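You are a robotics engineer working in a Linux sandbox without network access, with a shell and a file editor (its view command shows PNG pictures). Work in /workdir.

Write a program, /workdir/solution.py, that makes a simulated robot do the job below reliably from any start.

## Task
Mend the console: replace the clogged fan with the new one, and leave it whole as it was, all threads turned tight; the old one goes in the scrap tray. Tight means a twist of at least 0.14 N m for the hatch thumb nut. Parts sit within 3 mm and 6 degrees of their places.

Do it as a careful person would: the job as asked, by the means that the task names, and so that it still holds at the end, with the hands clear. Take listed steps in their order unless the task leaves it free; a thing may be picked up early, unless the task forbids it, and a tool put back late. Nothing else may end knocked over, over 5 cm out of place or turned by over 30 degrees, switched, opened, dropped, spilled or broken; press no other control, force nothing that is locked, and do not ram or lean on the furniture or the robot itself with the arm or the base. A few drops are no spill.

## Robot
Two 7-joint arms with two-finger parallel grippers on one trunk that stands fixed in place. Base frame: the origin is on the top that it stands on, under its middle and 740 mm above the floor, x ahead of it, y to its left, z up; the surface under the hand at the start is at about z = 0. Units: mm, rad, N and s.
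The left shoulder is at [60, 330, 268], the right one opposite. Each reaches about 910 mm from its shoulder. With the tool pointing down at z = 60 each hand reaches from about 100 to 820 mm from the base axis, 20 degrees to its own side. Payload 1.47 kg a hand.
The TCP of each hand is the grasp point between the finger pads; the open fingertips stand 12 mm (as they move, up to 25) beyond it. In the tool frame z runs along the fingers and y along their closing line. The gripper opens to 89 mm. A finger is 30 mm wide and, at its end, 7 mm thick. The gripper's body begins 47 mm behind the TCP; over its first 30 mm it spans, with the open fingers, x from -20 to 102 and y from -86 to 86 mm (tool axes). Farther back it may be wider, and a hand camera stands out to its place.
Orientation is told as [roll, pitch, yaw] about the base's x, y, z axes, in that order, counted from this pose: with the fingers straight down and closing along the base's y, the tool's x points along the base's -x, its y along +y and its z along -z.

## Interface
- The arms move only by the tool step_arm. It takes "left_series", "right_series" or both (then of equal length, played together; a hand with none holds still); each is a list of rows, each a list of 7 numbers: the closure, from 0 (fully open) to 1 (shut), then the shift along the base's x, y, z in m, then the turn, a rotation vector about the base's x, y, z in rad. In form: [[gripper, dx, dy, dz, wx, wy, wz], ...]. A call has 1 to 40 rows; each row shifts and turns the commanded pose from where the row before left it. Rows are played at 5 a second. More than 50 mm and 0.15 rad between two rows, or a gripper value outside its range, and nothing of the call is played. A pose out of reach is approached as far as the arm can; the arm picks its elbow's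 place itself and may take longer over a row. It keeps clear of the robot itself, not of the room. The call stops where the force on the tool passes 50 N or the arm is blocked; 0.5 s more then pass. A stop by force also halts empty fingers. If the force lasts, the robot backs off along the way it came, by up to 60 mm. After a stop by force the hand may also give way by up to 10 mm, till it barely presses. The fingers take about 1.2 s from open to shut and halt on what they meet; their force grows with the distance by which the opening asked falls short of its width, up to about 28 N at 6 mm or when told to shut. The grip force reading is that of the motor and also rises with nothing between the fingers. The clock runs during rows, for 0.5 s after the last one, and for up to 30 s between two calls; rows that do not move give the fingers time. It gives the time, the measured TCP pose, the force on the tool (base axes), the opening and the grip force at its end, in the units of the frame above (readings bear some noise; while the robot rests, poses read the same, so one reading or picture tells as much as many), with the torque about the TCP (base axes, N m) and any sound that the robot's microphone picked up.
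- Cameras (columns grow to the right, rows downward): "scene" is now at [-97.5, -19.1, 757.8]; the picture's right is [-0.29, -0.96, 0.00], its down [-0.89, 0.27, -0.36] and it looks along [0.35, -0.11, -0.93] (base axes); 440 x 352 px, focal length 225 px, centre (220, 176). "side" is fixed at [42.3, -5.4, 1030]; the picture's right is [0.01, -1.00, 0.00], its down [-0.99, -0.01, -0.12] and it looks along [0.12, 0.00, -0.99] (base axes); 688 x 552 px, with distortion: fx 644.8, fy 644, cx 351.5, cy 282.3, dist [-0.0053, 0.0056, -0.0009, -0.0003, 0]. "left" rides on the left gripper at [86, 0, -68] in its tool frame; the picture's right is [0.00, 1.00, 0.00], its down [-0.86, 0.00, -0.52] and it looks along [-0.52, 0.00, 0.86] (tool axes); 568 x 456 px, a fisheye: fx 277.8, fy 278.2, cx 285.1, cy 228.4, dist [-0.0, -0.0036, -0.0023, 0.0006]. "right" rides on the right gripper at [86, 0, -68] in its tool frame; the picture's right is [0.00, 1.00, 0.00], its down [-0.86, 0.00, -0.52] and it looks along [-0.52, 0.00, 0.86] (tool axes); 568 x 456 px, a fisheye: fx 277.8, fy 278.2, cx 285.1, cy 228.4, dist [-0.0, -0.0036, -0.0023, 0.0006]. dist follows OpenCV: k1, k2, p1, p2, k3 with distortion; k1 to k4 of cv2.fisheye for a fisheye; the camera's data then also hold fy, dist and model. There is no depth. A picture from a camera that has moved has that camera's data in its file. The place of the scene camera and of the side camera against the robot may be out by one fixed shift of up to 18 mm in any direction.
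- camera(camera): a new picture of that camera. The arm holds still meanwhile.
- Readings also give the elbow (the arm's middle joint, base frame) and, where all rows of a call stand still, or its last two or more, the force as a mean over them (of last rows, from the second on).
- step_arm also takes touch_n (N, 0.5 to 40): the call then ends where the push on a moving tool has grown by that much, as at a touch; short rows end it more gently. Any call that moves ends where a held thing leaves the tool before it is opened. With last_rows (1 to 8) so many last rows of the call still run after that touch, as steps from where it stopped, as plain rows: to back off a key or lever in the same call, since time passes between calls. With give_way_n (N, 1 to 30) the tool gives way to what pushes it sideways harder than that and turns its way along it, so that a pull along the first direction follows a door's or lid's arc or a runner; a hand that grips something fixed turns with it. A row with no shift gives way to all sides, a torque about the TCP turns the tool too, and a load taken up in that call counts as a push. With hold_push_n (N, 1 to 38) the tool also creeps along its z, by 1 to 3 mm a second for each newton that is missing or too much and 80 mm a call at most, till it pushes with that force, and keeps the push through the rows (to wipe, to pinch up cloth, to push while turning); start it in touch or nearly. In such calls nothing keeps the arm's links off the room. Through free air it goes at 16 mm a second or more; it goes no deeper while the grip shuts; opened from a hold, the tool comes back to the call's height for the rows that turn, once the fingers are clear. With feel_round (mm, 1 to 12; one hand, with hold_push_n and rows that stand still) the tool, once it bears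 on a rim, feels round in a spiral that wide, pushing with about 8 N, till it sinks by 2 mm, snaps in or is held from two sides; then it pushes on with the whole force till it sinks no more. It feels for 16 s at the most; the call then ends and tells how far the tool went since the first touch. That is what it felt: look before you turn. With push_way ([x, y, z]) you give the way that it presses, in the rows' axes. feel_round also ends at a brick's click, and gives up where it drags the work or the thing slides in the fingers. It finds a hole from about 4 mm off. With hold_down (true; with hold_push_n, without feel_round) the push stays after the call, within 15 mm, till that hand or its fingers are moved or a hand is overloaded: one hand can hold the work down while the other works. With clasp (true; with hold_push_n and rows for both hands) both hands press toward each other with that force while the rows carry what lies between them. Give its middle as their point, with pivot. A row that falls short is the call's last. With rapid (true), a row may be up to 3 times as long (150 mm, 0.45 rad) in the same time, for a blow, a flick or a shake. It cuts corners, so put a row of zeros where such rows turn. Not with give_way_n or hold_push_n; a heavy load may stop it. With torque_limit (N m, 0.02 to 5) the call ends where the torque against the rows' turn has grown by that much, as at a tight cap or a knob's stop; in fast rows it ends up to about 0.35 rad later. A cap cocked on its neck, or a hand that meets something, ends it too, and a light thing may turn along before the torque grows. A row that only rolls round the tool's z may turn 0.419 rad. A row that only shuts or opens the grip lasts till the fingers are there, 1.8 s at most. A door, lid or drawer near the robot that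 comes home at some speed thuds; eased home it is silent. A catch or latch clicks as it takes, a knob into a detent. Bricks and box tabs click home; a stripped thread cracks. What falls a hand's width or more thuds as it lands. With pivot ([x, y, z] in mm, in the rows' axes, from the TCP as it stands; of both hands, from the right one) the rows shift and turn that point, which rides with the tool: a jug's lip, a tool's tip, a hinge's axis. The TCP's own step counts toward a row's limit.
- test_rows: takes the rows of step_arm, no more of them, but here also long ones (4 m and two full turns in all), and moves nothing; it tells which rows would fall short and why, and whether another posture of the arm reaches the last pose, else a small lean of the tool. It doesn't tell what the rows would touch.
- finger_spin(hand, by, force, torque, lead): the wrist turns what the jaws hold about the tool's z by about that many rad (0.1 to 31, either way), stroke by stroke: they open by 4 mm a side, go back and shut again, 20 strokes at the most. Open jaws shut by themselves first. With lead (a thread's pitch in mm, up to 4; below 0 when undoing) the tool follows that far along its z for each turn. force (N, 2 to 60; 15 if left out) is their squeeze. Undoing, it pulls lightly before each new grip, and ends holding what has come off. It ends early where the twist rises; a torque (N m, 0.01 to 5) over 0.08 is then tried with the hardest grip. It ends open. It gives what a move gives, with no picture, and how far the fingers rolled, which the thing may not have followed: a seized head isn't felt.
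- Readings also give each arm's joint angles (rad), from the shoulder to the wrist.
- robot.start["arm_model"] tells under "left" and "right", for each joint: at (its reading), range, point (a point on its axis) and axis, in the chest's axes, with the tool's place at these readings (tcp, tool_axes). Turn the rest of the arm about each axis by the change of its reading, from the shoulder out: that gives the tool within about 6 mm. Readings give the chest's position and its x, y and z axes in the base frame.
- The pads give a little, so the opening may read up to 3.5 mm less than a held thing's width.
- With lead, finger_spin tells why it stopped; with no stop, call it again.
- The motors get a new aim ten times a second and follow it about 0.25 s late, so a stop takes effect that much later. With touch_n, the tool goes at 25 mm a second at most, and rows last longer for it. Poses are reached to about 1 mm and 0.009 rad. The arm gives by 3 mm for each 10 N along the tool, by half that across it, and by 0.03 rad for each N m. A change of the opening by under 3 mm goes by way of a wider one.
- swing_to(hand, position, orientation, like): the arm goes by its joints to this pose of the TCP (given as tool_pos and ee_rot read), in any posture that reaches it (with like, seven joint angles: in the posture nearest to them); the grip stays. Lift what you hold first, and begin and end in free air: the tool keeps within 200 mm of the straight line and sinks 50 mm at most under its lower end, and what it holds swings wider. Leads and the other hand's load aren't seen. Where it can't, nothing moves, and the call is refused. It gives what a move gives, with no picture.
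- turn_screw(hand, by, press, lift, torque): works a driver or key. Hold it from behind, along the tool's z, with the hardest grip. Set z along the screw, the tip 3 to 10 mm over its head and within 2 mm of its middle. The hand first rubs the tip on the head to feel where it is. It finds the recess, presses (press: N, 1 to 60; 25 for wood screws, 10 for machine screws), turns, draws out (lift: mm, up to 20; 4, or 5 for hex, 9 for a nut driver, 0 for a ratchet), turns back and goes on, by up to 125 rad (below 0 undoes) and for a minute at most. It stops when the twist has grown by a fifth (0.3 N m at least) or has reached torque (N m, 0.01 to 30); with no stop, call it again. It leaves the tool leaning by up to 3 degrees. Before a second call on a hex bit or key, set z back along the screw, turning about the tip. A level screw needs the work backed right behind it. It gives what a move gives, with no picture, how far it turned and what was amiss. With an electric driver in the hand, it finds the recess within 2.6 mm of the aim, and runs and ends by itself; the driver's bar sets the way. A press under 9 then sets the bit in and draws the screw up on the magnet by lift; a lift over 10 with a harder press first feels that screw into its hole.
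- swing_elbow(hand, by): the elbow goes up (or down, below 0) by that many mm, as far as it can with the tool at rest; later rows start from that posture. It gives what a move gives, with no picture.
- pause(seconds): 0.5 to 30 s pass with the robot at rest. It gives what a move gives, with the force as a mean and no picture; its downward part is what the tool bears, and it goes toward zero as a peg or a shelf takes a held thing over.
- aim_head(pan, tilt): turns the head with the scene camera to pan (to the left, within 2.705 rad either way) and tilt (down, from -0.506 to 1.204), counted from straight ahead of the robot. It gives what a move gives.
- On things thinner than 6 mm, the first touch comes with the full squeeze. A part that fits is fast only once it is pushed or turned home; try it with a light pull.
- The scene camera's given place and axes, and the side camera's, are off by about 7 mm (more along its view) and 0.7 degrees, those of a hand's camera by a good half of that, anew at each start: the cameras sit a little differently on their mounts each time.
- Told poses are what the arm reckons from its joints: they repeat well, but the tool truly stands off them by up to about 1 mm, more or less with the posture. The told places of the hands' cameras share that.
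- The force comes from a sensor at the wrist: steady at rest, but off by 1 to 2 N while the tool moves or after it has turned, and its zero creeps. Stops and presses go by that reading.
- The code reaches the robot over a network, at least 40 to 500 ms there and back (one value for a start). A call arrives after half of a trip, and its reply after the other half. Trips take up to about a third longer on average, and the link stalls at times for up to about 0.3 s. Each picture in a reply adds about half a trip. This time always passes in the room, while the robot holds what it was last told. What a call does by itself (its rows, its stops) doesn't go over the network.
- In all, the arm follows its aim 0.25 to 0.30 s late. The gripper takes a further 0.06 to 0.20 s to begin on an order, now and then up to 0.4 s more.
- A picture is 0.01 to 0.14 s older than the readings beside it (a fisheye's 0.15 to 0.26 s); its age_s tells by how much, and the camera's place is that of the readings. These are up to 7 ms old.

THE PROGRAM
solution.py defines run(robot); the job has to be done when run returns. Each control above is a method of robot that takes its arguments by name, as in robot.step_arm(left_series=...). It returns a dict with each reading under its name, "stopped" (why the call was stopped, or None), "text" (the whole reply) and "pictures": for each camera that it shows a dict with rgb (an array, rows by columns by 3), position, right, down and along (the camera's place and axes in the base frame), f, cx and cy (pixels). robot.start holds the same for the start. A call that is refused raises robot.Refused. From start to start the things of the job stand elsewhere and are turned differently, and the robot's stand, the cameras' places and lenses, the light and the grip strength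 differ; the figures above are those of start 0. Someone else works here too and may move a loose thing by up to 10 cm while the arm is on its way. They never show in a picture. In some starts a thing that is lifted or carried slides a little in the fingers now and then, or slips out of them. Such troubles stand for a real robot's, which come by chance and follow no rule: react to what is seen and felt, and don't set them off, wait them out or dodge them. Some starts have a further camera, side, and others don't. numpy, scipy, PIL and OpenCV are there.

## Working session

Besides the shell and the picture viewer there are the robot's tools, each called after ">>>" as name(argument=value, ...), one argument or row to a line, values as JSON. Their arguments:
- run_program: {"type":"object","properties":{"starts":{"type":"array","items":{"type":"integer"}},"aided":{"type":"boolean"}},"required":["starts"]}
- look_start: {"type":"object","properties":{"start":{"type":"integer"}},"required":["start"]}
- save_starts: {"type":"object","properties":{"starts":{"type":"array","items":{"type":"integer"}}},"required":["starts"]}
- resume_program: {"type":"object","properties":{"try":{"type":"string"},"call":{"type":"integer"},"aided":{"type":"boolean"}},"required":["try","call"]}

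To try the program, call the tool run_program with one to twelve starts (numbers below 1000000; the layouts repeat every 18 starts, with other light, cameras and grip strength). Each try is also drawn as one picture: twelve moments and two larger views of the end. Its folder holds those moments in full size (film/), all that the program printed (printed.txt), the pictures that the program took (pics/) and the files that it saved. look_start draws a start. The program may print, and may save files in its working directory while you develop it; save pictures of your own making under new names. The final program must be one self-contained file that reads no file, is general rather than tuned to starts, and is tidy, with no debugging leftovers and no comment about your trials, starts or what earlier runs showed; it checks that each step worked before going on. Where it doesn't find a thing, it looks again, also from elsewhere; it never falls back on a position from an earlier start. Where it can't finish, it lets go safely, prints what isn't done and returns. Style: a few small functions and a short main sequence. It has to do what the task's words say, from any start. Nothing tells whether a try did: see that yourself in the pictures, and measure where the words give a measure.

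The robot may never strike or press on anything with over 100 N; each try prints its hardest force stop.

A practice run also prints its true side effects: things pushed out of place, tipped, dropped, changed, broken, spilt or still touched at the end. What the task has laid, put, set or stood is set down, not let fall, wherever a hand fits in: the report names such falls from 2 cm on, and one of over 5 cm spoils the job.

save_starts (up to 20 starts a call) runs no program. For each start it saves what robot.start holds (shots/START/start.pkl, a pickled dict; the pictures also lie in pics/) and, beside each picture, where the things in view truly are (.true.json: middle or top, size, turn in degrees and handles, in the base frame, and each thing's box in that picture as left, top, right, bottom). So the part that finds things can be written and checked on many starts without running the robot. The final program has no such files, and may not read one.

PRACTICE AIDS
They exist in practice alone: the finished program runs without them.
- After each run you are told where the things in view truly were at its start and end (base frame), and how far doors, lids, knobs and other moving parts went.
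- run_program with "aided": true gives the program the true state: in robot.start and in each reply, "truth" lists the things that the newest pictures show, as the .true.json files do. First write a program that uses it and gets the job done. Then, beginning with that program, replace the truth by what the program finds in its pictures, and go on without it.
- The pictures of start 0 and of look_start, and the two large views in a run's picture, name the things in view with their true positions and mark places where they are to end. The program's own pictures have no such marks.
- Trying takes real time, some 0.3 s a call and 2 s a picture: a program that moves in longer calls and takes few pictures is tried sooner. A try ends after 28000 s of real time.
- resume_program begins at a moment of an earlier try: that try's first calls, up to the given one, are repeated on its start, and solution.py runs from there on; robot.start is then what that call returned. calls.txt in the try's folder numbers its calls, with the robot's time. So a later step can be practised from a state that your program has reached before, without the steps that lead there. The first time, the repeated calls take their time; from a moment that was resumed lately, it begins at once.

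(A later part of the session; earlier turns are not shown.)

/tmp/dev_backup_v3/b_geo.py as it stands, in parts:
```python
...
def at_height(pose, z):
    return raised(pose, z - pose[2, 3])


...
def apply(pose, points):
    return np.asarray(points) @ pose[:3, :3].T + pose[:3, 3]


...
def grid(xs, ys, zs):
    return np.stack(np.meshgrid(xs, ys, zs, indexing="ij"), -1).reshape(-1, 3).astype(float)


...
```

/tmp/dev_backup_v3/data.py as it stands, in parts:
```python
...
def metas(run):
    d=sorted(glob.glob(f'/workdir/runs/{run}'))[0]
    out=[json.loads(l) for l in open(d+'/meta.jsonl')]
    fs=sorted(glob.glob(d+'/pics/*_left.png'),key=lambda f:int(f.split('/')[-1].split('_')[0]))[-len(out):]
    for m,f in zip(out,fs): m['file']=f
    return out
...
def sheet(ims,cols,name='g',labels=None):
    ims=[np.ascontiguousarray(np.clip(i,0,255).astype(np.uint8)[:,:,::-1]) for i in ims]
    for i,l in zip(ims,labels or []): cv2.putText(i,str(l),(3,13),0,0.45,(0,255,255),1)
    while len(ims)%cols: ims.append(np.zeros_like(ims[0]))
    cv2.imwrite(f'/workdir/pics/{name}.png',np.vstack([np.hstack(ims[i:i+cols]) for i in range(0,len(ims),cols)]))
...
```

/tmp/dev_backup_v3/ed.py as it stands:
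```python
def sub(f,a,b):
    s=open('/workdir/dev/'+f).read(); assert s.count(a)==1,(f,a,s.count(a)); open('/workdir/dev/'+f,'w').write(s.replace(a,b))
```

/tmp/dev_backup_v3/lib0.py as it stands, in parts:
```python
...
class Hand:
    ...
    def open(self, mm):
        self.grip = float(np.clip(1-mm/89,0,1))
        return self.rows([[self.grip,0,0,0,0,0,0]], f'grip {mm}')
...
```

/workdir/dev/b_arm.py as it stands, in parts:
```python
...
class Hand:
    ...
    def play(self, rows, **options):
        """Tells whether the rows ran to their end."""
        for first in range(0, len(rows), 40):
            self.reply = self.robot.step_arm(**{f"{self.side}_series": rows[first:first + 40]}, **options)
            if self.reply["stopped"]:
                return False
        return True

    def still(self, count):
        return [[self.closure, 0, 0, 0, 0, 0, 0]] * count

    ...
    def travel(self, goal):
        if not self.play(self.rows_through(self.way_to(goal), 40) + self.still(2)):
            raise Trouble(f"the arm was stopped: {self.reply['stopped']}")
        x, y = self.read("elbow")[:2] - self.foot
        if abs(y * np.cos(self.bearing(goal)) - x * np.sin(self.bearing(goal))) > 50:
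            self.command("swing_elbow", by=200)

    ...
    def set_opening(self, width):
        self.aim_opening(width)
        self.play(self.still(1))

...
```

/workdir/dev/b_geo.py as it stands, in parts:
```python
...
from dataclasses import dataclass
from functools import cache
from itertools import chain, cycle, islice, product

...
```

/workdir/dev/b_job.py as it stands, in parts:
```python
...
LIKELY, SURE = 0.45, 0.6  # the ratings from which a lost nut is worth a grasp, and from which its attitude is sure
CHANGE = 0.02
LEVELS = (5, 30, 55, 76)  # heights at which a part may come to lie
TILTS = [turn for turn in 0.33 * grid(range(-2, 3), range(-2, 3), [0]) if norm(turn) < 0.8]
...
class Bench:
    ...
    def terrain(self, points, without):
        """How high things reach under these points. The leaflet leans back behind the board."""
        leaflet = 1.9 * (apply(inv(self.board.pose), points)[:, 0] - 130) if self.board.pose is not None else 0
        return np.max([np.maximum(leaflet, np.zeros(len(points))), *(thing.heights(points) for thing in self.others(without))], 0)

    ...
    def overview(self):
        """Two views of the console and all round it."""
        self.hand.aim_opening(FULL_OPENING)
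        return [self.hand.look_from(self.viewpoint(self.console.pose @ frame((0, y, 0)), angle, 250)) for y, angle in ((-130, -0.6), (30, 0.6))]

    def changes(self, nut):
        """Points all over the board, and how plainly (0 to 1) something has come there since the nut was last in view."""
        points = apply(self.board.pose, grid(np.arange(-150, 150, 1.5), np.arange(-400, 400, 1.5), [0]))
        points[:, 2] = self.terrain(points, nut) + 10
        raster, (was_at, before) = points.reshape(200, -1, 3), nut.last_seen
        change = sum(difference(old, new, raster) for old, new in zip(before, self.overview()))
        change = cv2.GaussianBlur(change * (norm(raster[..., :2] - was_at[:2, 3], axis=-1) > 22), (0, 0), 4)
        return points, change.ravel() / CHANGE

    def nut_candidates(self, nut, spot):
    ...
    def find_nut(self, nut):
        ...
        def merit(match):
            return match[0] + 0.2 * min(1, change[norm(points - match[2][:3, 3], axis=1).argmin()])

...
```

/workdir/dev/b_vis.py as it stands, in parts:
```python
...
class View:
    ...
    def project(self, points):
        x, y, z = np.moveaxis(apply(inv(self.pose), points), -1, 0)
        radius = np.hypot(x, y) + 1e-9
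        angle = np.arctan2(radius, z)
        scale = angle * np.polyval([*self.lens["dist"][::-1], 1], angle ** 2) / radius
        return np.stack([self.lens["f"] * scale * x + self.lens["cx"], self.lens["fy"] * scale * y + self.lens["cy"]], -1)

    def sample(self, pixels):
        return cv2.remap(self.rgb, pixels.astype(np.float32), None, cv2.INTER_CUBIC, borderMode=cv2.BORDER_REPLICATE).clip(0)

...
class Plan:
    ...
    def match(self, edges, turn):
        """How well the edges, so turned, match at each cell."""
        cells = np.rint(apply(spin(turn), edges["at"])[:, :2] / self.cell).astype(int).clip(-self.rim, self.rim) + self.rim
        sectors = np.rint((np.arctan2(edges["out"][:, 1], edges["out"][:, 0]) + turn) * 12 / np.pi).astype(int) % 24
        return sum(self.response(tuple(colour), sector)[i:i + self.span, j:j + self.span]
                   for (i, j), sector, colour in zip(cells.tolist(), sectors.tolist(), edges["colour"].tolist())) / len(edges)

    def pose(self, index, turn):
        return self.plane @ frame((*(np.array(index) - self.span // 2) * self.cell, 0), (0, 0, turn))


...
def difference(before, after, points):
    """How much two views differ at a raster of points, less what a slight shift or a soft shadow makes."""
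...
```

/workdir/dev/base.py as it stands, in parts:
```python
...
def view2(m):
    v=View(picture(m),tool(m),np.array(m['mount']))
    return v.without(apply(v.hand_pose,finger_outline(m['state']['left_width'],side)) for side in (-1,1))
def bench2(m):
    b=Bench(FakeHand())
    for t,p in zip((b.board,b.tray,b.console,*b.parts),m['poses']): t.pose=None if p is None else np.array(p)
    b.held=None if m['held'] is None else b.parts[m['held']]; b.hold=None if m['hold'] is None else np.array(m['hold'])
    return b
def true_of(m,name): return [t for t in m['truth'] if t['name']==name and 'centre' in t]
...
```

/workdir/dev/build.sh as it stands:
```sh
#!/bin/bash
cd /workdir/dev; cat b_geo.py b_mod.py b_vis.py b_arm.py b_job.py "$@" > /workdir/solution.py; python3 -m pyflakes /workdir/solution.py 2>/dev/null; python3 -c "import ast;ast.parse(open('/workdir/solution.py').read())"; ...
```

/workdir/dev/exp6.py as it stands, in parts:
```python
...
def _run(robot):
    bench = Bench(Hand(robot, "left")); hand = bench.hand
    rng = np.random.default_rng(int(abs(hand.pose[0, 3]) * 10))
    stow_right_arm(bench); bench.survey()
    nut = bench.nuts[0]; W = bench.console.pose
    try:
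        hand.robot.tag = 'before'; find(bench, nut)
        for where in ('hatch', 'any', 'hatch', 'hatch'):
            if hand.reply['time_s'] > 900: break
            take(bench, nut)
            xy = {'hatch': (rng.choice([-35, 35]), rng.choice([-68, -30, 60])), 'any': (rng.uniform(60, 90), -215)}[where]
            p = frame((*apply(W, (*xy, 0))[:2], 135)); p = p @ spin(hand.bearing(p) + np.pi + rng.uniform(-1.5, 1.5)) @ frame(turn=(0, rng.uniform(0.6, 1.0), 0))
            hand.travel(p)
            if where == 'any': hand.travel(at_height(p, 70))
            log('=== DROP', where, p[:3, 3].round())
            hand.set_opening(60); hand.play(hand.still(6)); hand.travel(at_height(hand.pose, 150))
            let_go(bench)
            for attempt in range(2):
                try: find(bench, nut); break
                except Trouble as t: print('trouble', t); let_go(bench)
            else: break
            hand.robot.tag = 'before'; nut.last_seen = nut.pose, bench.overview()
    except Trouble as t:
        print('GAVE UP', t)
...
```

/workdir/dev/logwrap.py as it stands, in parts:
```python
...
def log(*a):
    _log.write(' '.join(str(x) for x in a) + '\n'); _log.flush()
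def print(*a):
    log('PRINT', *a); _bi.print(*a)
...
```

>>> run_program(
  starts=[54,69],
  aided=true,
)

```text
start 54: the program crashed; ended at 293 s after 62 calls; force stops 0; side effects: none; picture: runs/029_start54/film.png
truly, at the start (base frame, mm): new fan middle [123.0, 210.0, 11.0], turned -8.0 degrees; service hatch middle [237.0, 45.0, 83.0], turned -90.0 degrees; hatch thumb nut middle [237.0, 120.0, 85.0], turned -90.0 degrees; hatch thumb nut middle [237.0, -30.0, 85.0], turned -90.0 degrees; scrap tray top [207.0, -225.0, 10.0], turned -90.0 degrees; console leaflet middle [524.0, 101.0, 133.0], turned -94.0 degrees; game console middle [237.0, 15.0, 47.0], turned -90.0 degrees; insulating tape middle [610.0, -260.0, 10.0], turned -90.0 degrees; scrap tray middle [207.0, -225.0, 20.0], turned -90.0 degrees; beige kit board middle [262.0, 60.0, 3.0], turned -90.0 degrees; mug middle [580.0, -400.0, 48.0], turned -50.0 degrees
truly, at the end (base frame, mm): new fan middle [123.0, 210.0, 11.0], turned -8.0 degrees; service hatch middle [237.0, 45.0, 84.0], turned -90.0 degrees; hatch thumb nut middle [237.0, 120.0, 85.0], turned -90.0 degrees; hatch thumb nut middle [189.0, -31.0, 88.0], turned 95.0 degrees; scrap tray top [207.0, -225.0, 10.0], turned -90.0 degrees; game console middle [237.0, 15.0, 47.0], turned -90.0 degrees; beige kit board middle [262.0, 60.0, 3.0], turned -90.0 degrees; scrap tray middle [207.0, -225.0, 20.0], turned -90.0 degrees; console leaflet middle [524.0, 101.0, 133.0], turned -94.0 degrees
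Traceback (most recent call last):
  File "solution.py", line 1152, in run
    _run(p)
    ~~~~^^^
  File "solution.py", line 1251, in _run
    try: find(bench, nut); break
         ~~~~^^^^^^^^^^^^
  File "solution.py", line 1052, in find
    if not (part.is_nut and part.lost) or bench.find_nut(part):
                                          ~~~~~~~~~~~~~~^^^^^^
  File "solution.py", line 1172, in g
    t = _time.process_time(); r = f(*a, **k)
                                  ~^^^^^^^^^
  File "solution.py", line 782, in find_nut
    best = max(self.nut_candidates(nut, spot), key=merit, default=None)
               ~~~~~~~~~~~~~~~~~~~^^^^^^^^^^^
  File "solution.py", line 1213, in _cand
    log('   > candidates at', spot[:2, 3].round(), ' ; '.join('%.2f t%.0f %s' % (m[0], np.degrees(m[1]), _p(m[2])[:-9]) for m in c[:2] + far[:1]), '%.0fs' % (_time.process_time() - t))
                              ~~~~^^^^^^^
IndexError: too many indices for array: array is 1-dimensional, but 2 were indexed

start 69: the program ran to its end; ended at 257 s after 45 calls; force stops 0; side effects: none; picture: runs/029_start69/film.png
truly, at the start (base frame, mm): new fan middle [147.0, 224.0, 14.0], turned 177.0 degrees; service hatch middle [237.0, 45.0, 83.0], turned -90.0 degrees; hatch thumb nut middle [237.0, 120.0, 85.0], turned -90.0 degrees; hatch thumb nut middle [237.0, -30.0, 85.0], turned -90.0 degrees; scrap tray top [207.0, -225.0, 10.0], turned -90.0 degrees; game console middle [237.0, 15.0, 47.0], turned -90.0 degrees; console leaflet middle [540.0, 169.0, 133.0], turned -97.0 degrees; beige kit board middle [262.0, 60.0, 3.0], turned -90.0 degrees; scrap tray middle [207.0, -225.0, 20.0], turned -90.0 degrees; insulating tape middle [610.0, -260.0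, 10.0], turned -90.0 degrees
truly, at the end (base frame, mm): new fan middle [147.0, 224.0, 14.0], turned 177.0 degrees; service hatch middle [237.0, 45.0, 84.0], turned -90.0 degrees; hatch thumb nut middle [237.0, 120.0, 85.0], turned -90.0 degrees; hatch thumb nut middle [185.0, -146.0, 15.0], turned -174.0 degrees; scrap tray top [207.0, -225.0, 10.0], turned -90.0 degrees; game console middle [237.0, 15.0, 47.0], turned -90.0 degrees; beige kit board middle [262.0, 60.0, 3.0], turned -90.0 degrees; scrap tray middle [207.0, -225.0, 20.0], turned -90.0 degrees; console leaflet middle [540.0, 169.0, 133.0], turned -97.0 degrees
GAVE UP the arm was stopped: stopped in row 15 (left hand): the held thing left the tool; the commanded pose is now the measured one
```

```bash
cd /workdir/dev; cat logwrap.py; grep -h '>\|===' ../runs/029_start54/log.txt | cut -c1-220 | tail; tail -12 ../runs/029_start69/log.txt | cut -c1-250
```

```text
# ---- dev only ----
import time as _time, traceback as _tb, builtins as _bi, json as _json
_log = open('log.txt', 'w')
_G = {}; _CAP = 3000
def log(*a):
    _log.write(' '.join(str(x) for x in a) + '\n'); _log.flush()
def print(*a):
    log('PRINT', *a); _bi.print(*a)
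def _brief(r, hand):
    keys = [('t', 'time_s')] + [(a, hand + k) for a, k in (('p', '_tool_pos'), ('r', '_ee_rot'), ('F', '_contact_force'), ('T', '_ft_torque'), ('w', '_width'))]
    s = ' '.join(f"{a}={r.get(k)}".replace(', ', ',') for a, k in keys)
    q = r.get(hand + '_joint angles')
    if q: s += f' q237={q[1]:.1f},{q[2]:.1f},{q[6]:.1f} e=' + ','.join('%.0f' % v for v in r[hand + '_elbow'])
    extra = [l for l in r['text'].split('\n') if l and not l.startswith(('time_s', 'left_', 'right_', 'chest', 'head pan', 'left joints', 'right joints'))]
    return s + (' | ' + ' / '.join(extra) if extra else '')
class _TimeUp(Exception): pass
class _Proxy:
    def __init__(s, robot): s._r = robot; s.start = robot.start; s.Refused = robot.Refused; s.n = 0; s.last = robot.start; s.tag = ''; s.pic = 0
    def __getattr__(s, name):
        def call(**kw):
            s.n += 1
            if s.last['time_s'] > _CAP: raise _TimeUp()
            r = getattr(s._r, name)(**kw)
            hand = 'right' if 'right_series' in kw or kw.get('hand') == 'right' else 'left'
            opts = {k: v for k, v in kw.items() if not k.endswith('_series') and k != 'hand'}
            if name == 'camera':
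                log(f'#{s.n} PIC {s.pic}'); s.pic += 1
                b = _G.get('bench'); _G['truth'] = r.get('truth')
                extra = {'mount': b.hand.mount.tolist(), 'poses': [None if t.pose is None else t.pose.tolist() for t in (b.board, b.tray, b.console, *b.parts)],
                         'held': b.held and b.parts.index(b.held), 'hold': None if b.hold is None else b.hold.tolist()} if b else {}
                with open('meta.jsonl', 'a') as f:
                    f.write(_json.dumps({'n': s.n, 'state': {k: v for k, v in s.last.items() if k.startswith('left_')}, 'truth': r.get('truth'), 'tag': s.tag, **extra}) + '\n')
            elif name == 'test_rows':
                log(f'#{s.n} test', r['text'][:150].replace('\n', ' '))
            else:
                s.last = r
                rows = kw.get(hand + '_series')
                d = f"{len(rows)}r c{rows[-1][0]:.2f} d={np.round(np.sum(rows, 0)[1:4] * 1000, 1).tolist()}".replace(', ', ',') if rows else name
                log(f'#{s.n}', hand[0], d, opts or '', _brief(r, hand))
            return r
        return call
_run = run
def run(robot):
    p = _Proxy(robot)
    try:
        _run(p)
    except _TimeUp:
        print('TIME UP')
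    except Exception:
        log(_tb.format_exc()); raise
    b = _G['bench']
    if _G.get("truth") and all(n.tight for n in b.nuts):
        try:
            for nut in b.nuts:
                h = b.hand; b.locate(nut); before = _true(nut); h.aim_opening(34)
                g = raised(plan_grasp(b, nut), 2.5) @ spin(np.pi / 2)
                h.travel(raised(g, 30)); h.feel(g, force=5, step=4); h.set_opening(0)
                h.play([[1, 0, 0, 0, 0, 0, -0.02]] * 30, torque_limit=0.14); st = h.reply['stopped']
                h.set_opening(34); h.travel(raised(g, 60)); h.look()
                print('TIGHTCHECK', before.split('tilt')[0].split(']')[-1], '->', _true(nut).split('tilt')[0].split(']')[-1], (st or 'no stop')[:50])
        except Exception: log(_tb.format_exc())
    log('END', p.last['time_s'], 'pics', p.pic, 'cpu', _time.process_time())
def _wrap(cls, name, show):
    f = getattr(cls, name) if isinstance(cls, type) else cls[name]
    def g(*a, **k):
        t = _time.process_time(); r = f(*a, **k)
        try: s = show(a, r)
        except Exception as e: s = repr(e)
        log('   >', name, s, '%.1fs' % (_time.process_time() - t)); return r
    if isinstance(cls, type): setattr(cls, name, g)
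    else: cls[name] = g
def _p(p): return 'None' if p is None else '[%.1f %.1f %.1f] yaw %.1f tilt %.1f' % (*p[:3, 3], np.degrees(yaw_of(p)), np.degrees(tilt_of(p)))
_NAMES = {'thumb nut': 'hatch thumb nut', 'hatch': 'service hatch', 'air duct': 'orange air duct'}
def _true(th):
    if not _G.get('truth') or th.pose is None: return ''
    c = [t for t in _G['truth'] if t['name'] == _NAMES.get(th.name, th.name) and 'centre' in t]
    if not c: return 'TRUE -'
    mid = apply(th.pose, (0, 0, max(b[2] for b in th.blocks) / 2))
    t = min(c, key=lambda t: norm(mid - t['centre']))
    return 'TRUE %s yaw %s tilt %s ERR %.1f' % (t['centre'], t.get('yaw'), t.get('tilt'), norm(mid - t['centre']))
_init = Bench.__init__
def _binit(s, hand): _init(s, hand); _G['bench'] = s
Bench.__init__ = _binit
_wrap(Bench, 'sight', lambda a, r: f'{a[2].name} ' + (f'{r.score:.2f} {_p(r.pose)}' if r else 'NOT SEEN ' + _true(a[2])))
_wrap(Bench, 'locate', lambda a, r: f'{a[1].name} {_p(a[1].pose)} {_true(a[1])}')
_confirm = Bench.confirm
def _conf(s, view, thing):
    f = Sighting(s.unhidden(view, thing), thing.edges, thing.pose, STAYING)
    log('   > confirm', thing.name, '%.2f' % f.score, 'moved', (f.pose - thing.pose)[:2, 3].round(1), _true(thing)); _confirm(s, view, thing)
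Bench.confirm = _conf
_wrap(globals(), 'merge', lambda a, r: _p(r))
_wrap(globals(), 'fit_mount', lambda a, r: '%s res %.2f' % (_p(inv(a[2]) @ r[0]), r[2]))
_wrap(globals(), 'plan_grasp', lambda a, r: f'{_p(r)} roll {a[0].hand.roll(r):.2f}')
_wrap(globals(), 'first_workable', lambda a, r: _p(r))
_wrap(globals(), 'measure_hold', lambda a, r: _p(a[0].hold) + ' ' + _true(a[0].held))
_wrap(globals(), 'best_of', lambda a, r: '%.2f' % r.score)
_wrap(globals(), 'line_up', lambda a, r: _p(r))
_wrap(globals(), 'is_home', lambda a, r: f'{a[1].name} {r} {_p(inv(a[1].home) @ a[1].pose)}')
_persist = persist
def persist(bench, step, *things):
    log('=== STEP', step.__name__, *[t.name for t in things], 't', bench.hand.reply['time_s']); bench.hand.robot.tag = ' '.join([step.__name__] + [t.name for t in things]); return _persist(bench, step, *things)
def _nuts_true(): return [(t['centre'], t.get('yaw'), t.get('tilt')) for t in _G.get('truth') or [] if t['name'] == 'hatch thumb nut' and 'centre' in t]
_cands = Bench.nut_candidates
def _cand(s, nut, spot):
    t = _time.process_time(); c = sorted(_cands(s, nut, spot), key=lambda m: -m[0])
    far = [m for m in c if distance(m[2], c[0][2]) > 18]
    log('   > candidates at', spot[:2, 3].round(), ' ; '.join('%.2f t%.0f %s' % (m[0], np.degrees(m[1]), _p(m[2])[:-9]) for m in c[:2] + far[:1]), '%.0fs' % (_time.process_time() - t))
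    return c
Bench.nut_candidates = _cand
_wrap(Bench, 'find_nut', lambda a, r: f'{r} t{np.degrees(a[1].toppled):.0f} {_p(a[1].pose)[:-9]} TRUE {_nuts_true()}')
   > sight thumb nut 0.87 [236.0 -29.7 77.0] yaw 90.8 tilt 0.0 0.0s
   > sight thumb nut 0.97 [236.1 -30.5 78.1] yaw 90.8 tilt 0.0 0.0s
   > merge [236.2 -29.9 77.2] yaw 90.6 tilt 0.0 0.0s
   > locate thumb nut [236.2 -29.9 77.0] yaw 90.6 tilt 0.0 TRUE [237.0, -30.0, 85.0] yaw -90.0 tilt 0 ERR 1.0 0.1s
   > first_workable [236.2 -29.9 103.5] yaw 30.6 tilt 0.0 0.0s
   > plan_grasp [236.2 -29.9 103.5] yaw 30.6 tilt 0.0 roll -1.49 0.0s
   > confirm thumb nut 0.86 moved [-0.  -0.4] TRUE [237.0, -30.0, 85.0] yaw -90.0 tilt 0 ERR 1.0
=== DROP hatch [201. -23. 135.]
   > change peak [193. -28.  87.] 9.38 true [189. -31.  88.] there 9.00 elsewhere 4.38
    log('   > candidates at', spot[:2, 3].round(), ' ; '.join('%.2f t%.0f %s' % (m[0], np.degrees(m[1]), _p(m[2])[:-9]) for m in c[:2] + far[:1]), '%.0fs' % (_time.process_time() - t))
#37 PIC 15
   > confirm thumb nut 0.74 moved [-0.4 -0.4] TRUE [237.0, -30.0, 85.0] yaw -90.0 tilt 0 ERR 1.2
#38 l 3r c0.62 d=[-0.4,-0.5,-29.6]  t=79.0 p=[237.3,-30.6,133.1] r=[0.001,0.0,0.52] F=[-0.4,0.1,0.5] T=[-0.02,-0.06,0.02] w=34.1 q237=-0.1,0.2,-1.5 e=67,303,564
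#39 l 9r c0.62 d=[0.3,-0.2,-29.6] {'touch_n': 5} t=81.4 p=[237.5,-30.7,104.4] r=[0.001,0.0,0.52] F=[0.2,-0.1,-0.7] T=[0.01,0.03,0.0] w=34.1 q237=-0.0,0.2,-1.5 e=79,289,562
#40 l 1r c1.00 d=[0.0,0.0,0.0]  t=83.0 p=[237.3,-30.3,104.2] r=[0.001,0.0,0.52] F=[-0.7,1.5,-0.2] T=[0.03,0.05,0.01] w=22.0 q237=-0.0,0.2,-1.5 e=79,289,562
#41 l finger_spin {'by': -31, 'lead': -1} t=146.8 p=[237.7,-30.3,106.0] r=[0.0,-0.005,-1.578] F=[0.5,0.1,-0.6] T=[-0.04,0.08,0.05] w=32.8 q237=-0.0,0.5,2.7 e=74,289,563 | fingers rolled: -16.755 / strokes: 6
#42 l finger_spin {'by': -31, 'lead': -1} t=219.8 p=[237.4,-29.9,108.3] r=[0.01,0.0,-1.575] F=[0.3,0.3,-0.6] T=[-0.07,0.04,0.05] w=32.8 q237=-0.0,0.6,2.7 e=71,289,563 | fingers rolled: -15.708 / strokes: 6
#43 l finger_spin {'by': -31, 'lead': -1} t=249.6 p=[237.5,-30.0,113.8] r=[0.007,0.002,-1.581] F=[0.4,0.2,-1.0] T=[-0.06,0.06,0.04] w=22.0 q237=-0.1,0.6,2.6 e=68,291,563 | fingers rolled: -6.283 / strokes: 3 / stopped: it has come off its thread and 
#44 l 9r c1.00 d=[0.0,0.0,28.0] {'touch_n': 8} t=252.0 p=[237.7,-30.1,141.8] r=[0.007,0.002,-1.583] F=[-0.3,-0.1,-0.6] T=[0.02,-0.04,0.0] w=22.0 q237=-0.1,0.6,2.6 e=50,301,564
#45 l 32r c1.00 d=[35.0,45.1,-6.8]  t=257.2 p=[253.5,-9.9,138.7] r=[0.004,0.45,-3.004] F=[-0.1,-0.1,-0.1] T=[0.02,-0.02,0.04] w=0.0 q237=-0.3,-1.0,2.0 e=136,348,555 | stopped in row 15 (left hand): the held thing left the tool; the commanded pose is 
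PRINT GAVE UP the arm was stopped: stopped in row 15 (left hand): the held thing left the tool; the commanded pose is now the measured one
END 257.2 pics 16 cpu 16.165690814
```

```bash
cd /workdir/dev; cat base.py data.py; python3 - <<'E'
from ed import sub
sub('logwrap.py', "spot[:2, 3].round()", "spot[:2].round()")
E
python3 -c "
import json
for l in open('../runs/029_start54/meta.jsonl'):
    m=json.loads(l); print(m['n'], m['tag'], m['state']['left_tool_pos'])
"
```

```text
import sys,time,pickle,os,collections; sys.path.insert(0,'/workdir/dev')
from data import *
for f in ('b_geo','b_mod','b_vis','b_arm','b_job'): exec(open(f'/workdir/dev/{f}.py').read())
np.set_printoptions(precision=2,suppress=True,linewidth=200)
_c=make_console(); _h=make_hatch(_c); _t=make_tray(); _o=make_clogged_fan(_t); _n=make_new_fan(_c)
K=dict(console=_c,hatch=_h,nut=make_nut(_h,75),filter=make_filter(_c),duct=make_duct(_c),old=_o,new=_n,tray=_t,board=make_board())
NAMES={'nut':'hatch thumb nut','hatch':'service hatch','filter':'dust filter','duct':'orange air duct','new':'new fan','old':'clogged fan'}
def tool(m): st=m['state']; return frame(st['left_tool_pos'],Rotation.from_euler('xyz',st['left_ee_rot']).as_rotvec())
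def well(s):
    t=[t for t in metas(f'017_start{s}')[1]['truth'] if t['name']=='service hatch'][0]; return frame((*t['centre'][:2],6))
def told(m):
    p=picture(m); return inv(tool(m))@frame(p['position'],Rotation.from_matrix(np.array([p['right'],p['down'],p['along']]).T).as_rotvec())
CAL=pickle.load(open('/workdir/dev/cal.pkl','rb')) if os.path.exists('/workdir/dev/cal.pkl') else {}
def view(s,m,mount=None):
    v=View(picture(m),tool(m),CAL[s] if mount is None else mount)
    return v.without(apply(v.hand_pose,finger_outline(m['state']['left_width'],side)) for side in (-1,1))
class FakeHand: foot=np.array([60,330.])
def bench_for(W,mount=None):
    b=Bench(FakeHand()); b.console.pose=W.copy(); b.board.pose=at_height(W@frame((25,15,0)),0); b.tray.pose=W@frame((-30,-270,0)); return b
def part_of(b,k): return dict(nut=b.nuts[0],hatch=b.hatch,filter=b.filter,duct=b.duct,new=b.new_fan,old=b.clogged_fan,console=b.console,tray=b.tray,board=b.board)[k]
def sight_near(v,th,near,lw): return best_of(Sighting(v,th.edges,g,lw) for g in guesses_near(v,th.edges,near))
def topview(v,pose,half,res,z=0):
    xs=np.arange(half[0],-half[0]-1e-6,-res); ys=np.arange(half[1],-half[1]-1e-6,-res)
    return v.sample(v.project(apply(pose,grid(xs,ys,[z]))).reshape(len(xs),len(ys),2))
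def overlay(f,h=110,k=2,z=8):
    v=f.view; pose=f.pose; rgb=v.rgb.copy(); rgb[v.clear==0]=rgb[v.clear==0]*.7+(0,0,40)
    if h is None: c=np.array([0,0]); im=rgb; h=0
    else:
        c=v.project(apply(pose,[0,0,z])).astype(int); im=cv2.copyMakeBorder(rgb,h,h,h,h,0)[c[1]:c[1]+2*h,c[0]:c[0]+2*h]
        if im.shape[:2]!=(2*h,2*h): return np.zeros((int(2*h*k),int(2*h*k),3))
    im=cv2.resize(255*(im/255)**0.7,None,fx=k,fy=k,interpolation=cv2.INTER_CUBIC)
    if f.score:
        ok=f.strength*(np.abs(f.misfits(pose))<.8)
        for p,o in zip((v.project(apply(pose,f.edges['at']))-c+h+.5)*k-.5,ok): cv2.circle(im,tuple(np.rint(p).astype(int).tolist()),1,(255*(1-o),255*o,0),-1)
    return im
def tpose(k,t):
    z=t['centre'][2]-max(b[2] for b in K[k].blocks)/2
    for lv in (0,6,10,34,49,61,74,77):
        if abs(z-lv)<=1.01: z=lv
    return frame((t['centre'][0],t['centre'][1],z),(0,0,np.radians(t['yaw'])))
def cases(k,prefix,starts=STARTS):
    for s in starts:
        for m in metas(f'017_start{s}'):
            if m['tag'].startswith(prefix):
                c=[t for t in m['truth'] if t['name']==NAMES[k]]
                if not c: continue
                t=min(c,key=lambda t:norm(np.array(t['centre'][:2])-tool(m)[:2,3]))
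                if norm(np.array(t['centre'][:2])-tool(m)[:2,3])<40: yield s,m,t
def view2(m):
    v=View(picture(m),tool(m),np.array(m['mount']))
    return v.without(apply(v.hand_pose,finger_outline(m['state']['left_width'],side)) for side in (-1,1))
def bench2(m):
    b=Bench(FakeHand())
    for t,p in zip((b.board,b.tray,b.console,*b.parts),m['poses']): t.pose=None if p is None else np.array(p)
    b.held=None if m['held'] is None else b.parts[m['held']]; b.hold=None if m['hold'] is None else np.array(m['hold'])
    return b
def true_of(m,name): return [t for t in m['truth'] if t['name']==name and 'centre' in t]
RUN20=[18,19,20,21,24,25,27,28,29,32,33,34]
import json, glob, cv2, numpy as np
def metas(run):
    d=sorted(glob.glob(f'/workdir/runs/{run}'))[0]
    out=[json.loads(l) for l in open(d+'/meta.jsonl')]
    fs=sorted(glob.glob(d+'/pics/*_left.png'),key=lambda f:int(f.split('/')[-1].split('_')[0]))[-len(out):]
    for m,f in zip(out,fs): m['file']=f
    return out
def picture(m):
    p=json.load(open(m['file'][:-4]+'.json')); p['rgb']=cv2.imread(m['file'])[:,:,::-1].copy(); return p
def tagged(run,tag): return [m for m in metas(run) if m['tag']==tag]
def sheet(ims,cols,name='g',labels=None):
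    ims=[np.ascontiguousarray(np.clip(i,0,255).astype(np.uint8)[:,:,::-1]) for i in ims]
    for i,l in zip(ims,labels or []): cv2.putText(i,str(l),(3,13),0,0.45,(0,255,255),1)
    while len(ims)%cols: ims.append(np.zeros_like(ims[0]))
    cv2.imwrite(f'/workdir/pics/{name}.png',np.vstack([np.hstack(ims[i:i+cols]) for i in range(0,len(ims),cols)]))
STARTS=[1,3,5,6,7,8,10,11,12]
4  [315.5, 98.9, 300.4]
6  [230.8, 42.2, 285.7]
8  [235.3, 47.5, 166.2]
10  [236.9, -24.3, 167.6]
12  [235.2, 115.6, 168.4]
15  [235.4, 45.7, 166.7]
17  [314.5, -120.3, 300.6]
19  [205.0, -224.2, 134.9]
22  [206.4, -223.7, 135.3]
24  [240.5, 149.6, 135.4]
27  [110.0, 78.7, 135.3]
29 before [235.7, -85.3, 255.7]
31 before [236.8, 75.2, 256.1]
33 before [235.9, -29.6, 162.0]
35 before [235.8, -29.7, 161.9]
38 before [236.1, -30.2, 163.6]
56 after [235.4, -85.3, 256.0]
58 after [236.7, 74.4, 256.4]
60 near [192.9, -27.1, 161.9]
62 near [193.0, -28.9, 161.9]
```

```bash
cd /workdir/dev; cat > t68.py <<'E'
from base import *
run=sys.argv[1]; ms=metas(run)
bef=[i for i,m in enumerate(ms) if m['tag']=='before' and m['state']['left_tool_pos'][2]>240]
aft=[i for i,m in enumerate(ms) if m['tag']=='after']
ims=[]
for k in range(0,len(aft),2):
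    A=[ms[i] for i in aft[k:k+2]]; B=[ms[i] for i in bef if i<aft[k]][-2:]
    b=bench2(A[0]); nut=b.nuts[0]
    points = apply(b.board.pose, grid(np.arange(-150, 150, 1.5), np.arange(-400, 400, 1.5), [0])); points[:,2]=b.terrain(points,nut)+10
    raster=points.reshape(200,-1,3); was=np.array(B[0]['poses'][8])
    ds=[difference(view2(o),view2(n),raster) for o,n in zip(B,A)]
    mask=(norm(raster[..., :2] - was[:2, 3], axis=-1) > 22)
    ch=cv2.GaussianBlur(sum(ds)*mask,(0,0),4)
    print(ch.max(), true_of(A[0],'hatch thumb nut'))
    for o,n,d in zip(B,A,ds):
        ims+=[view2(o).sample(view2(o).project(raster)),view2(n).sample(view2(n).project(raster)),np.repeat(d[...,None]*2500,3,-1)]
    ims+=[np.repeat(ch[...,None]*1400,3,-1),0*ims[0],0*ims[0]]
sheet([i[::-1,::-1] for i in ims],3)
E
python3 t68.py 029_start54
```

```text
0.18759677 [{'name': 'hatch thumb nut', 'centre': [237.0, 120.0, 85.0], 'size': [22.0, 22.0, 17.0], 'yaw': -90.0, 'tilt': 0, 'foot_top_z': [77.0, 94.0]}, {'name': 'hatch thumb nut', 'centre': [189.0, -31.0, 88.0], 'size': [22.0, 22.0, 17.0], 'yaw': 95.0, 'tilt': 51, 'foot_top_z': [74.0, 102.0]}]
```

View /workdir/pics/g.png

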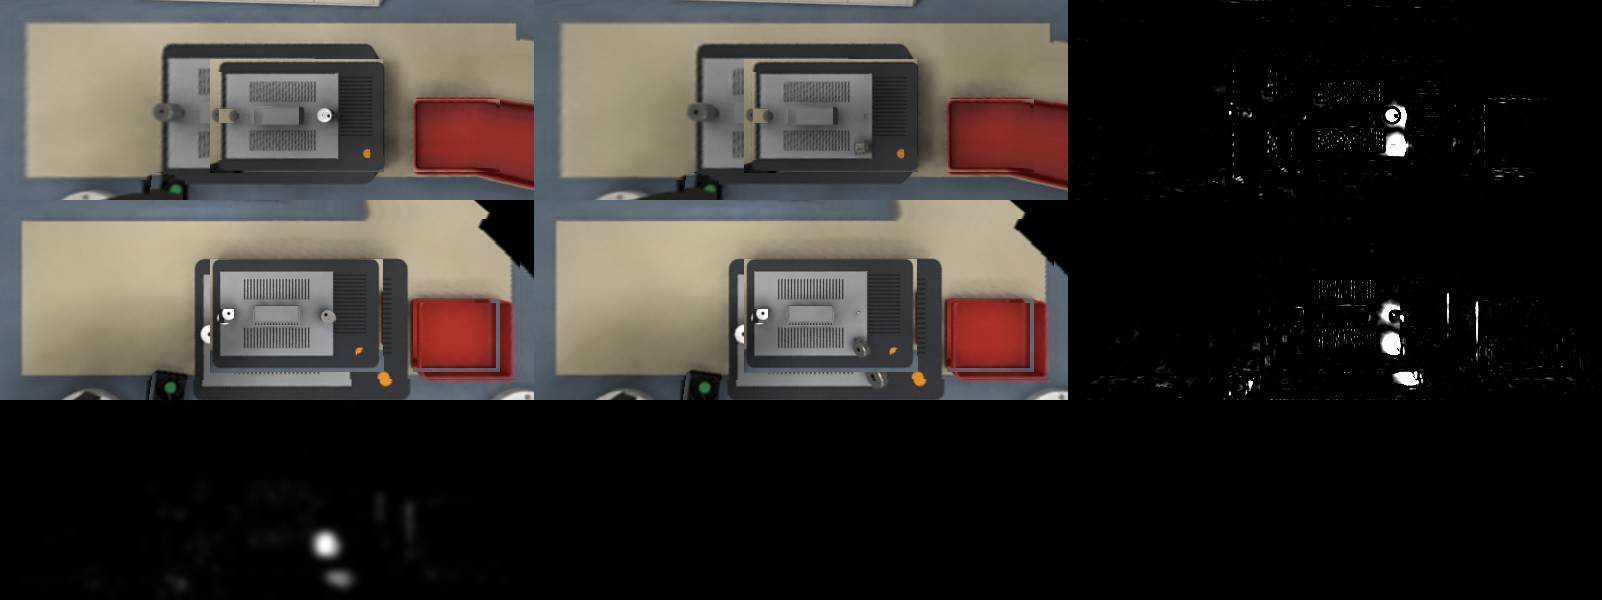

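```bash
cd /workdir/dev; python3 - <<'E'
from ed import sub
sub('b_geo.py', "from functools import cache\n", "")
sub('b_job.py', "CHANGE = 0.02\n", "CHANGE = 0.05  # the least difference that a nut makes between two overviews\n")
sub('b_job.py', '''        raster, (was_at, before) = points.reshape(200, -1, 3), nut.last_seen
        change = sum(difference(old, new, raster) for old, new in zip(before, self.overview()))
        change = cv2.GaussianBlur(change * (norm(raster[..., :2] - was_at[:2, 3], axis=-1) > 22), (0, 0), 4)
        return points, change.ravel() / CHANGE
''', '''        (was_at, before), change = nut.last_seen, 0
        for old, new in zip(before, self.overview()):
            on_rays = (points + share * (new.pose[:3, 3] - points) for share in (0.05, 0.1, 0.15, 0.2))
            in_sight = np.all([self.terrain(spots, nut) < spots[:, 2] + 10 for spots in on_rays], 0)
            change += in_sight * difference(old, new, points.reshape(200, -1, 3)).ravel()
        change[norm(points[:, :2] - was_at[:2, 3], axis=1) < 22] /= 4  # its old place differs in any case
        change = cv2.GaussianBlur(change.reshape(200, -1), (0, 0), 4).ravel()
        return points, change / max(change.max(), CHANGE)
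''')
sub('b_job.py', "match[0] + 0.2 * min(1, change[norm(points - match[2][:3, 3], axis=1).argmin()])", "match[0] + 0.2 * change[norm((points - match[2][:3, 3])[:, :2], axis=1) < 8].max(initial=0)")
E
cat > t69.py <<'E'
from base import *
ims=[]
for run in sys.argv[1:]:
  ms=metas(run)
  bef=[i for i,m in enumerate(ms) if m['tag']=='before' and m['state']['left_tool_pos'][2]>240]
  aft=[i for i,m in enumerate(ms) if m['tag']=='after']
  for k in range(0,len(aft)-1,2):
    A=[ms[i] for i in aft[k:k+2]]; B=[ms[i] for i in bef if i<aft[k]][-2:]
    b=bench2(A[0]); nut=b.nuts[0]; nut.last_seen=np.array(B[0]['poses'][8]),[view2(m) for m in B]
    b.overview=lambda:[view2(m) for m in A]
    t=time.time(); points,ch=b.changes(nut)
    tr=[x for x in true_of(A[0],'hatch thumb nut') if norm(np.array(x['centre'][:2])-b.nuts[1].pose[:2,3])>8]
    d=norm(points[:,:2]-tr[0]['centre'][:2],axis=1) if tr else norm(points[:,:2],axis=1)
    print(run,'%.1fs'%(time.time()-t), points[ch.argmax()], [(x['centre'],x['tilt']) for x in tr],'there %.2f elsewhere %.2f'%(ch[d<8].max(initial=0),ch[d>35].max()))
    raster=points.reshape(200,-1,3)
    ims+=[view2(n).sample(view2(n).project(raster)) for n in A]+[np.repeat(ch.reshape(200,-1,1)*255,3,-1)]
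sheet([i[::-1,::-1] for i in ims],3)
E
python3 t69.py 029_start54
python3 - <<'E'
import sys; sys.path.insert(0,'/workdir/dev')
from ed import sub
import os; os.chdir('/workdir/dev')
sub('exp6.py', '''            hand.travel(p)
            if where == 'any': hand.travel(at_height(p, 70))
            log('=== DROP', where, p[:3, 3].round())
            hand.set_opening(60); hand.play(hand.still(6)); hand.travel(at_height(hand.pose, 150))
''', '''            try:
                hand.travel(p)
                if where == 'any': hand.travel(at_height(p, 70))
                log('=== DROP', where, p[:3, 3].round())
                hand.set_opening(60); hand.play(hand.still(6)); hand.travel(at_height(hand.pose, 150))
            except Trouble as t: log('=== SLIP', t)
''')
E
./build.sh logwrap.py exp6.py
```

```text
029_start54 0.7s [192.9  -27.73  87.  ] [([189.0, -31.0, 88.0], 51)] there 1.00 elsewhere 0.16
1262 /workdir/solution.py
```

>>> run_program(
  starts=[54,69],
  aided=true,
)

```text
start 54: the program ran to its end; ended at 612 s after 148 calls; force stops 0; side effects: none; picture: runs/030_start54/film.png
truly, at the start (base frame, mm): new fan middle [123.0, 210.0, 11.0], turned -8.0 degrees; service hatch middle [237.0, 45.0, 83.0], turned -90.0 degrees; hatch thumb nut middle [237.0, 120.0, 85.0], turned -90.0 degrees; hatch thumb nut middle [237.0, -30.0, 85.0], turned -90.0 degrees; scrap tray top [207.0, -225.0, 10.0], turned -90.0 degrees; console leaflet middle [524.0, 101.0, 133.0], turned -94.0 degrees; game console middle [237.0, 15.0, 47.0], turned -90.0 degrees; insulating tape middle [610.0, -260.0, 10.0], turned -90.0 degrees; scrap tray middle [207.0, -225.0, 20.0], turned -90.0 degrees; beige kit board middle [262.0, 60.0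, 3.0], turned -90.0 degrees; mug middle [580.0, -400.0, 48.0], turned -50.0 degrees
truly, at the end (base frame, mm): new fan middle [123.0, 210.0, 11.0], turned -8.0 degrees; service hatch middle [237.0, 45.0, 84.0], turned -90.0 degrees; hatch thumb nut middle [237.0, 120.0, 85.0], turned -90.0 degrees; hatch thumb nut middle [-6.0, 72.0, 11.0], turned 130.0 degrees; scrap tray top [207.0, -225.0, 10.0], turned -90.0 degrees; beige kit board middle [262.0, 60.0, 3.0], turned -90.0 degrees; game console middle [237.0, 15.0, 47.0], turned -90.0 degrees; console leaflet middle [524.0, 101.0, 133.0], turned -94.0 degrees; scrap tray middle [207.0, -225.0, 20.0], turned -90.0 degrees
trouble the thumb nut is nowhere to be seen
trouble the thumb nut is nowhere to be seen

start 69: the program ran to its end; ended at 353 s after 94 calls; force stops 0; side effects: none; picture: runs/030_start69/film.png
truly, at the start (base frame, mm): new fan middle [147.0, 224.0, 14.0], turned 177.0 degrees; service hatch middle [237.0, 45.0, 83.0], turned -90.0 degrees; hatch thumb nut middle [237.0, 120.0, 85.0], turned -90.0 degrees; hatch thumb nut middle [237.0, -30.0, 85.0], turned -90.0 degrees; scrap tray top [207.0, -225.0, 10.0], turned -90.0 degrees; game console middle [237.0, 15.0, 47.0], turned -90.0 degrees; console leaflet middle [540.0, 169.0, 133.0], turned -97.0 degrees; beige kit board middle [262.0, 60.0, 3.0], turned -90.0 degrees; scrap tray middle [207.0, -225.0, 20.0], turned -90.0 degrees; insulating tape middle [610.0, -260.0, 10.0], turned -90.0 degrees
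truly, at the end (base frame, mm): new fan middle [136.0, 216.0, 12.0], turned 174.0 degrees; service hatch middle [237.0, 45.0, 84.0], turned -90.0 degrees; hatch thumb nut middle [237.0, 120.0, 85.0], turned -90.0 degrees; hatch thumb nut middle [264.0, 4.0, 88.0], turned -179.0 degrees; scrap tray top [207.0, -225.0, 10.0], turned -90.0 degrees; beige kit board middle [262.0, 60.0, 3.0], turned -90.0 degrees; game console middle [237.0, 15.0, 47.0], turned -90.0 degrees; console leaflet middle [540.0, 169.0, 133.0], turned -97.0 degrees
trouble the fingers did not close on the thumb nut
trouble the fingers did not close on the thumb nut
```

```bash
cd /workdir/dev; for s in 54 69; do echo "--- $s"; grep -h '> change\|> cand\|> find_nut\|===\|PRINT\|plan_grasp\|stopped' ../runs/030_start$s/log.txt | cut -c1-230 | head -40; done; python3 t69.py 030_start54 030_start69
```

```text
--- 54
   > plan_grasp [236.1 -29.9 103.5] yaw 31.9 tilt 0.0 roll -1.47 0.0s
#44 l finger_spin {'by': -31, 'lead': -1} t=261.9 p=[235.9,-30.8,115.4] r=[0.0,0.006,-1.515] F=[-0.2,-0.1,-0.6] T=[0.02,-0.02,-0.02] w=21.7 q237=-0.1,0.6,2.7 e=68,291,563 | fingers rolled: -6.283 / strokes: 3 / stopped: it has com
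=== DROP hatch [201. -23. 135.]
   > change peak [164. 460.  10.] 1.00 true [-6. 72. 11.] there 0.01 elsewhere 1.00
   > candidates at [164. 460.]  5s
   > candidates at [218. -27.] 0.28 t49 [206.0 48.9 77.0] yaw -90.0 ; 0.28 t49 [198.0 46.9 74.0] yaw -90.0 ; 0.27 t49 [273.0 34.9 77.0] yaw -90.0 10s
   > candidates at [ 186. -195.] 0.31 t49 [209.6 -144.7 10.0] yaw -90.0 ; 0.30 t49 [191.6 -144.7 10.0] yaw -90.0 ; 0.30 t49 [149.6 -139.7 6.0] yaw -15.0 9s
   > candidates at [186. -75.] 0.28 t0 [233.8 -1.7 77.0] yaw 0.0 ; 0.27 t0 [253.8 -167.7 6.0] yaw 0.0 ; 0.27 t0 [253.8 -167.7 6.0] yaw 0.0 9s
   > candidates at [186.  45.] 0.32 t90 [201.1 2.3 77.0] yaw 90.0 ; 0.29 t180 [162.1 120.3 74.0] yaw 0.0 ; 0.29 t180 [162.1 120.3 74.0] yaw 0.0 8s
   > candidates at [186. 165.] 0.34 t180 [136.4 185.3 20.0] yaw 0.0 ; 0.29 t0 [136.4 185.3 20.0] yaw 0.0 ; 0.24 t49 [145.4 203.3 20.0] yaw 90.0 7s
   > candidates at [ 306. -195.] 0.29 t49 [225.6 -140.0 6.0] yaw -90.0 ; 0.29 t49 [222.6 -146.0 10.0] yaw -75.0 ; 0.28 t0 [245.6 -165.0 6.0] yaw 0.0 7s
   > candidates at [306. -75.] 0.28 t90 [231.8 -143.0 10.0] yaw -90.0 ; 0.27 t90 [234.8 -143.0 6.0] yaw -90.0 ; 0.25 t49 [238.8 -175.0 6.0] yaw 0.0 7s
   > candidates at [306.  45.] 0.27 t90 [245.1 22.0 93.0] yaw -90.0 ; 0.27 t49 [292.1 67.0 74.0] yaw -90.0 ; 0.27 t49 [292.1 67.0 74.0] yaw -90.0 8s
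   > candidates at [306. 165.] 0.26 t49 [294.4 95.0 74.0] yaw -60.0 ; 0.26 t90 [293.4 84.0 74.0] yaw 90.0 ; 0.23 t49 [279.4 184.0 6.0] yaw -60.0 7s
PRINT trouble the thumb nut is nowhere to be seen
   > change peak [241. -21.  87.] 0.59 true [-6. 72. 11.] there 0.04 elsewhere 0.59
   > candidates at [241. -21.] 0.29 t90 [285.9 -33.7 77.0] yaw 0.0 ; 0.29 t90 [292.9 -33.7 77.0] yaw 180.0 ; 0.28 t49 [185.9 -35.7 77.0] yaw 0.0 9s
   > candidates at [218. -27.] 0.30 t49 [198.0 37.9 74.0] yaw -90.0 ; 0.27 t49 [206.0 48.9 77.0] yaw -90.0 ; 0.26 t49 [268.0 39.9 77.0] yaw -90.0 10s
   > candidates at [ 186. -195.] 0.30 t49 [210.6 -144.7 10.0] yaw -90.0 ; 0.30 t49 [189.6 -144.7 10.0] yaw -90.0 ; 0.30 t49 [189.6 -144.7 10.0] yaw -90.0 9s
   > candidates at [186. -75.] 0.28 t0 [254.8 -169.7 6.0] yaw 0.0 ; 0.27 t180 [254.8 -169.7 6.0] yaw 0.0 ; 0.27 t180 [237.8 -38.7 74.0] yaw 0.0 9s
   > candidates at [186.  45.] 0.32 t90 [200.1 2.3 77.0] yaw 90.0 ; 0.31 t90 [268.1 -2.7 77.0] yaw 90.0 ; 0.31 t90 [268.1 -2.7 77.0] yaw 90.0 9s
   > candidates at [186. 165.] 0.31 t180 [136.4 185.3 20.0] yaw 0.0 ; 0.27 t0 [136.4 185.3 20.0] yaw 0.0 ; 0.23 t180 [179.4 124.3 77.0] yaw 0.0 8s
   > candidates at [ 306. -195.] 0.30 t0 [246.6 -166.0 6.0] yaw 0.0 ; 0.29 t49 [231.6 -145.0 10.0] yaw -90.0 ; 0.29 t49 [231.6 -145.0 10.0] yaw -90.0 7s
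   > candidates at [306. -75.] 0.28 t90 [229.8 -143.0 10.0] yaw -90.0 ; 0.27 t90 [224.8 -143.0 6.0] yaw -90.0 ; 0.25 t90 [248.8 -141.0 6.0] yaw -90.0 8s
   > candidates at [306.  45.] 0.27 t90 [245.1 22.0 93.0] yaw -90.0 ; 0.26 t49 [292.1 67.0 74.0] yaw -90.0 ; 0.26 t49 [292.1 67.0 74.0] yaw -90.0 10s
   > candidates at [306. 165.] 0.25 t90 [294.4 84.0 74.0] yaw 90.0 ; 0.24 t49 [291.4 116.0 77.0] yaw 0.0 ; 0.24 t49 [291.4 116.0 77.0] yaw 0.0 7s
PRINT trouble the thumb nut is nowhere to be seen
--- 69
   > plan_grasp [237.6 -30.4 103.5] yaw 30.3 tilt 0.0 roll -1.50 0.0s
#43 l finger_spin {'by': -31, 'lead': -1} t=251.0 p=[238.1,-30.0,112.8] r=[-0.003,-0.019,-1.567] F=[0.0,0.4,-0.4] T=[-0.06,0.01,0.04] w=22.0 q237=-0.1,0.6,2.6 e=66,292,563 | fingers rolled: -6.283 / strokes: 3 / stopped: it has co
=== DROP hatch [273.  15. 135.]
   > change peak [206. 237.  16.] 1.00 true [264.   4.  88.] there 0.61 elsewhere 1.00
   > candidates at [206. 237.] 0.34 t180 [171.2 241.9 6.0] yaw 0.0 ; 0.33 t0 [169.2 225.9 21.0] yaw 0.0 ; 0.33 t0 [169.2 225.9 21.0] yaw 0.0 7s
   > find_nut False t180 [171.2 241.9 6.0] yaw 0.0 TRUE [([237.0, 120.0, 85.0], -90.0, 0), ([264.0, 4.0, 88.0], -179.0, 90)] 7.7s
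   > plan_grasp [180.9 247.5 37.8] yaw -150.0 tilt 37.2 roll 1.12 0.1s
PRINT trouble the fingers did not close on the thumb nut
   > change peak [217. 237.  16.] 1.00 true [264.   4.  88.] there 0.61 elsewhere 1.00
   > candidates at [217. 237.] 0.35 t180 [117.7 238.9 0.0] yaw 0.0 ; 0.33 t180 [148.7 216.9 21.0] yaw 0.0 ; 0.33 t180 [148.7 216.9 21.0] yaw 0.0 8s
   > find_nut False t180 [148.7 216.9 21.0] yaw 0.0 TRUE [([237.0, 120.0, 85.0], -90.0, 0), ([264.0, 4.0, 88.0], -179.0, 90)] 8.8s
   > plan_grasp [155.1 216.9 51.5] yaw 180.0 tilt 20.1 roll 0.87 0.0s
PRINT trouble the fingers did not close on the thumb nut
030_start54 0.6s [164.14 459.52  10.  ] [([-6.0, 72.0, 11.0], 90)] there 0.00 elsewhere 1.00
030_start54 0.6s [240.94 -20.67  87.  ] [([-6.0, 72.0, 11.0], 90)] there 0.00 elsewhere 0.59
030_start69 0.6s [206.22 236.89  15.94] [([264.0, 4.0, 88.0], 90)] there 0.73 elsewhere 1.00
030_start69 0.6s [216.72 236.92  15.94] [([264.0, 4.0, 88.0], 90)] there 0.69 elsewhere 1.00
```

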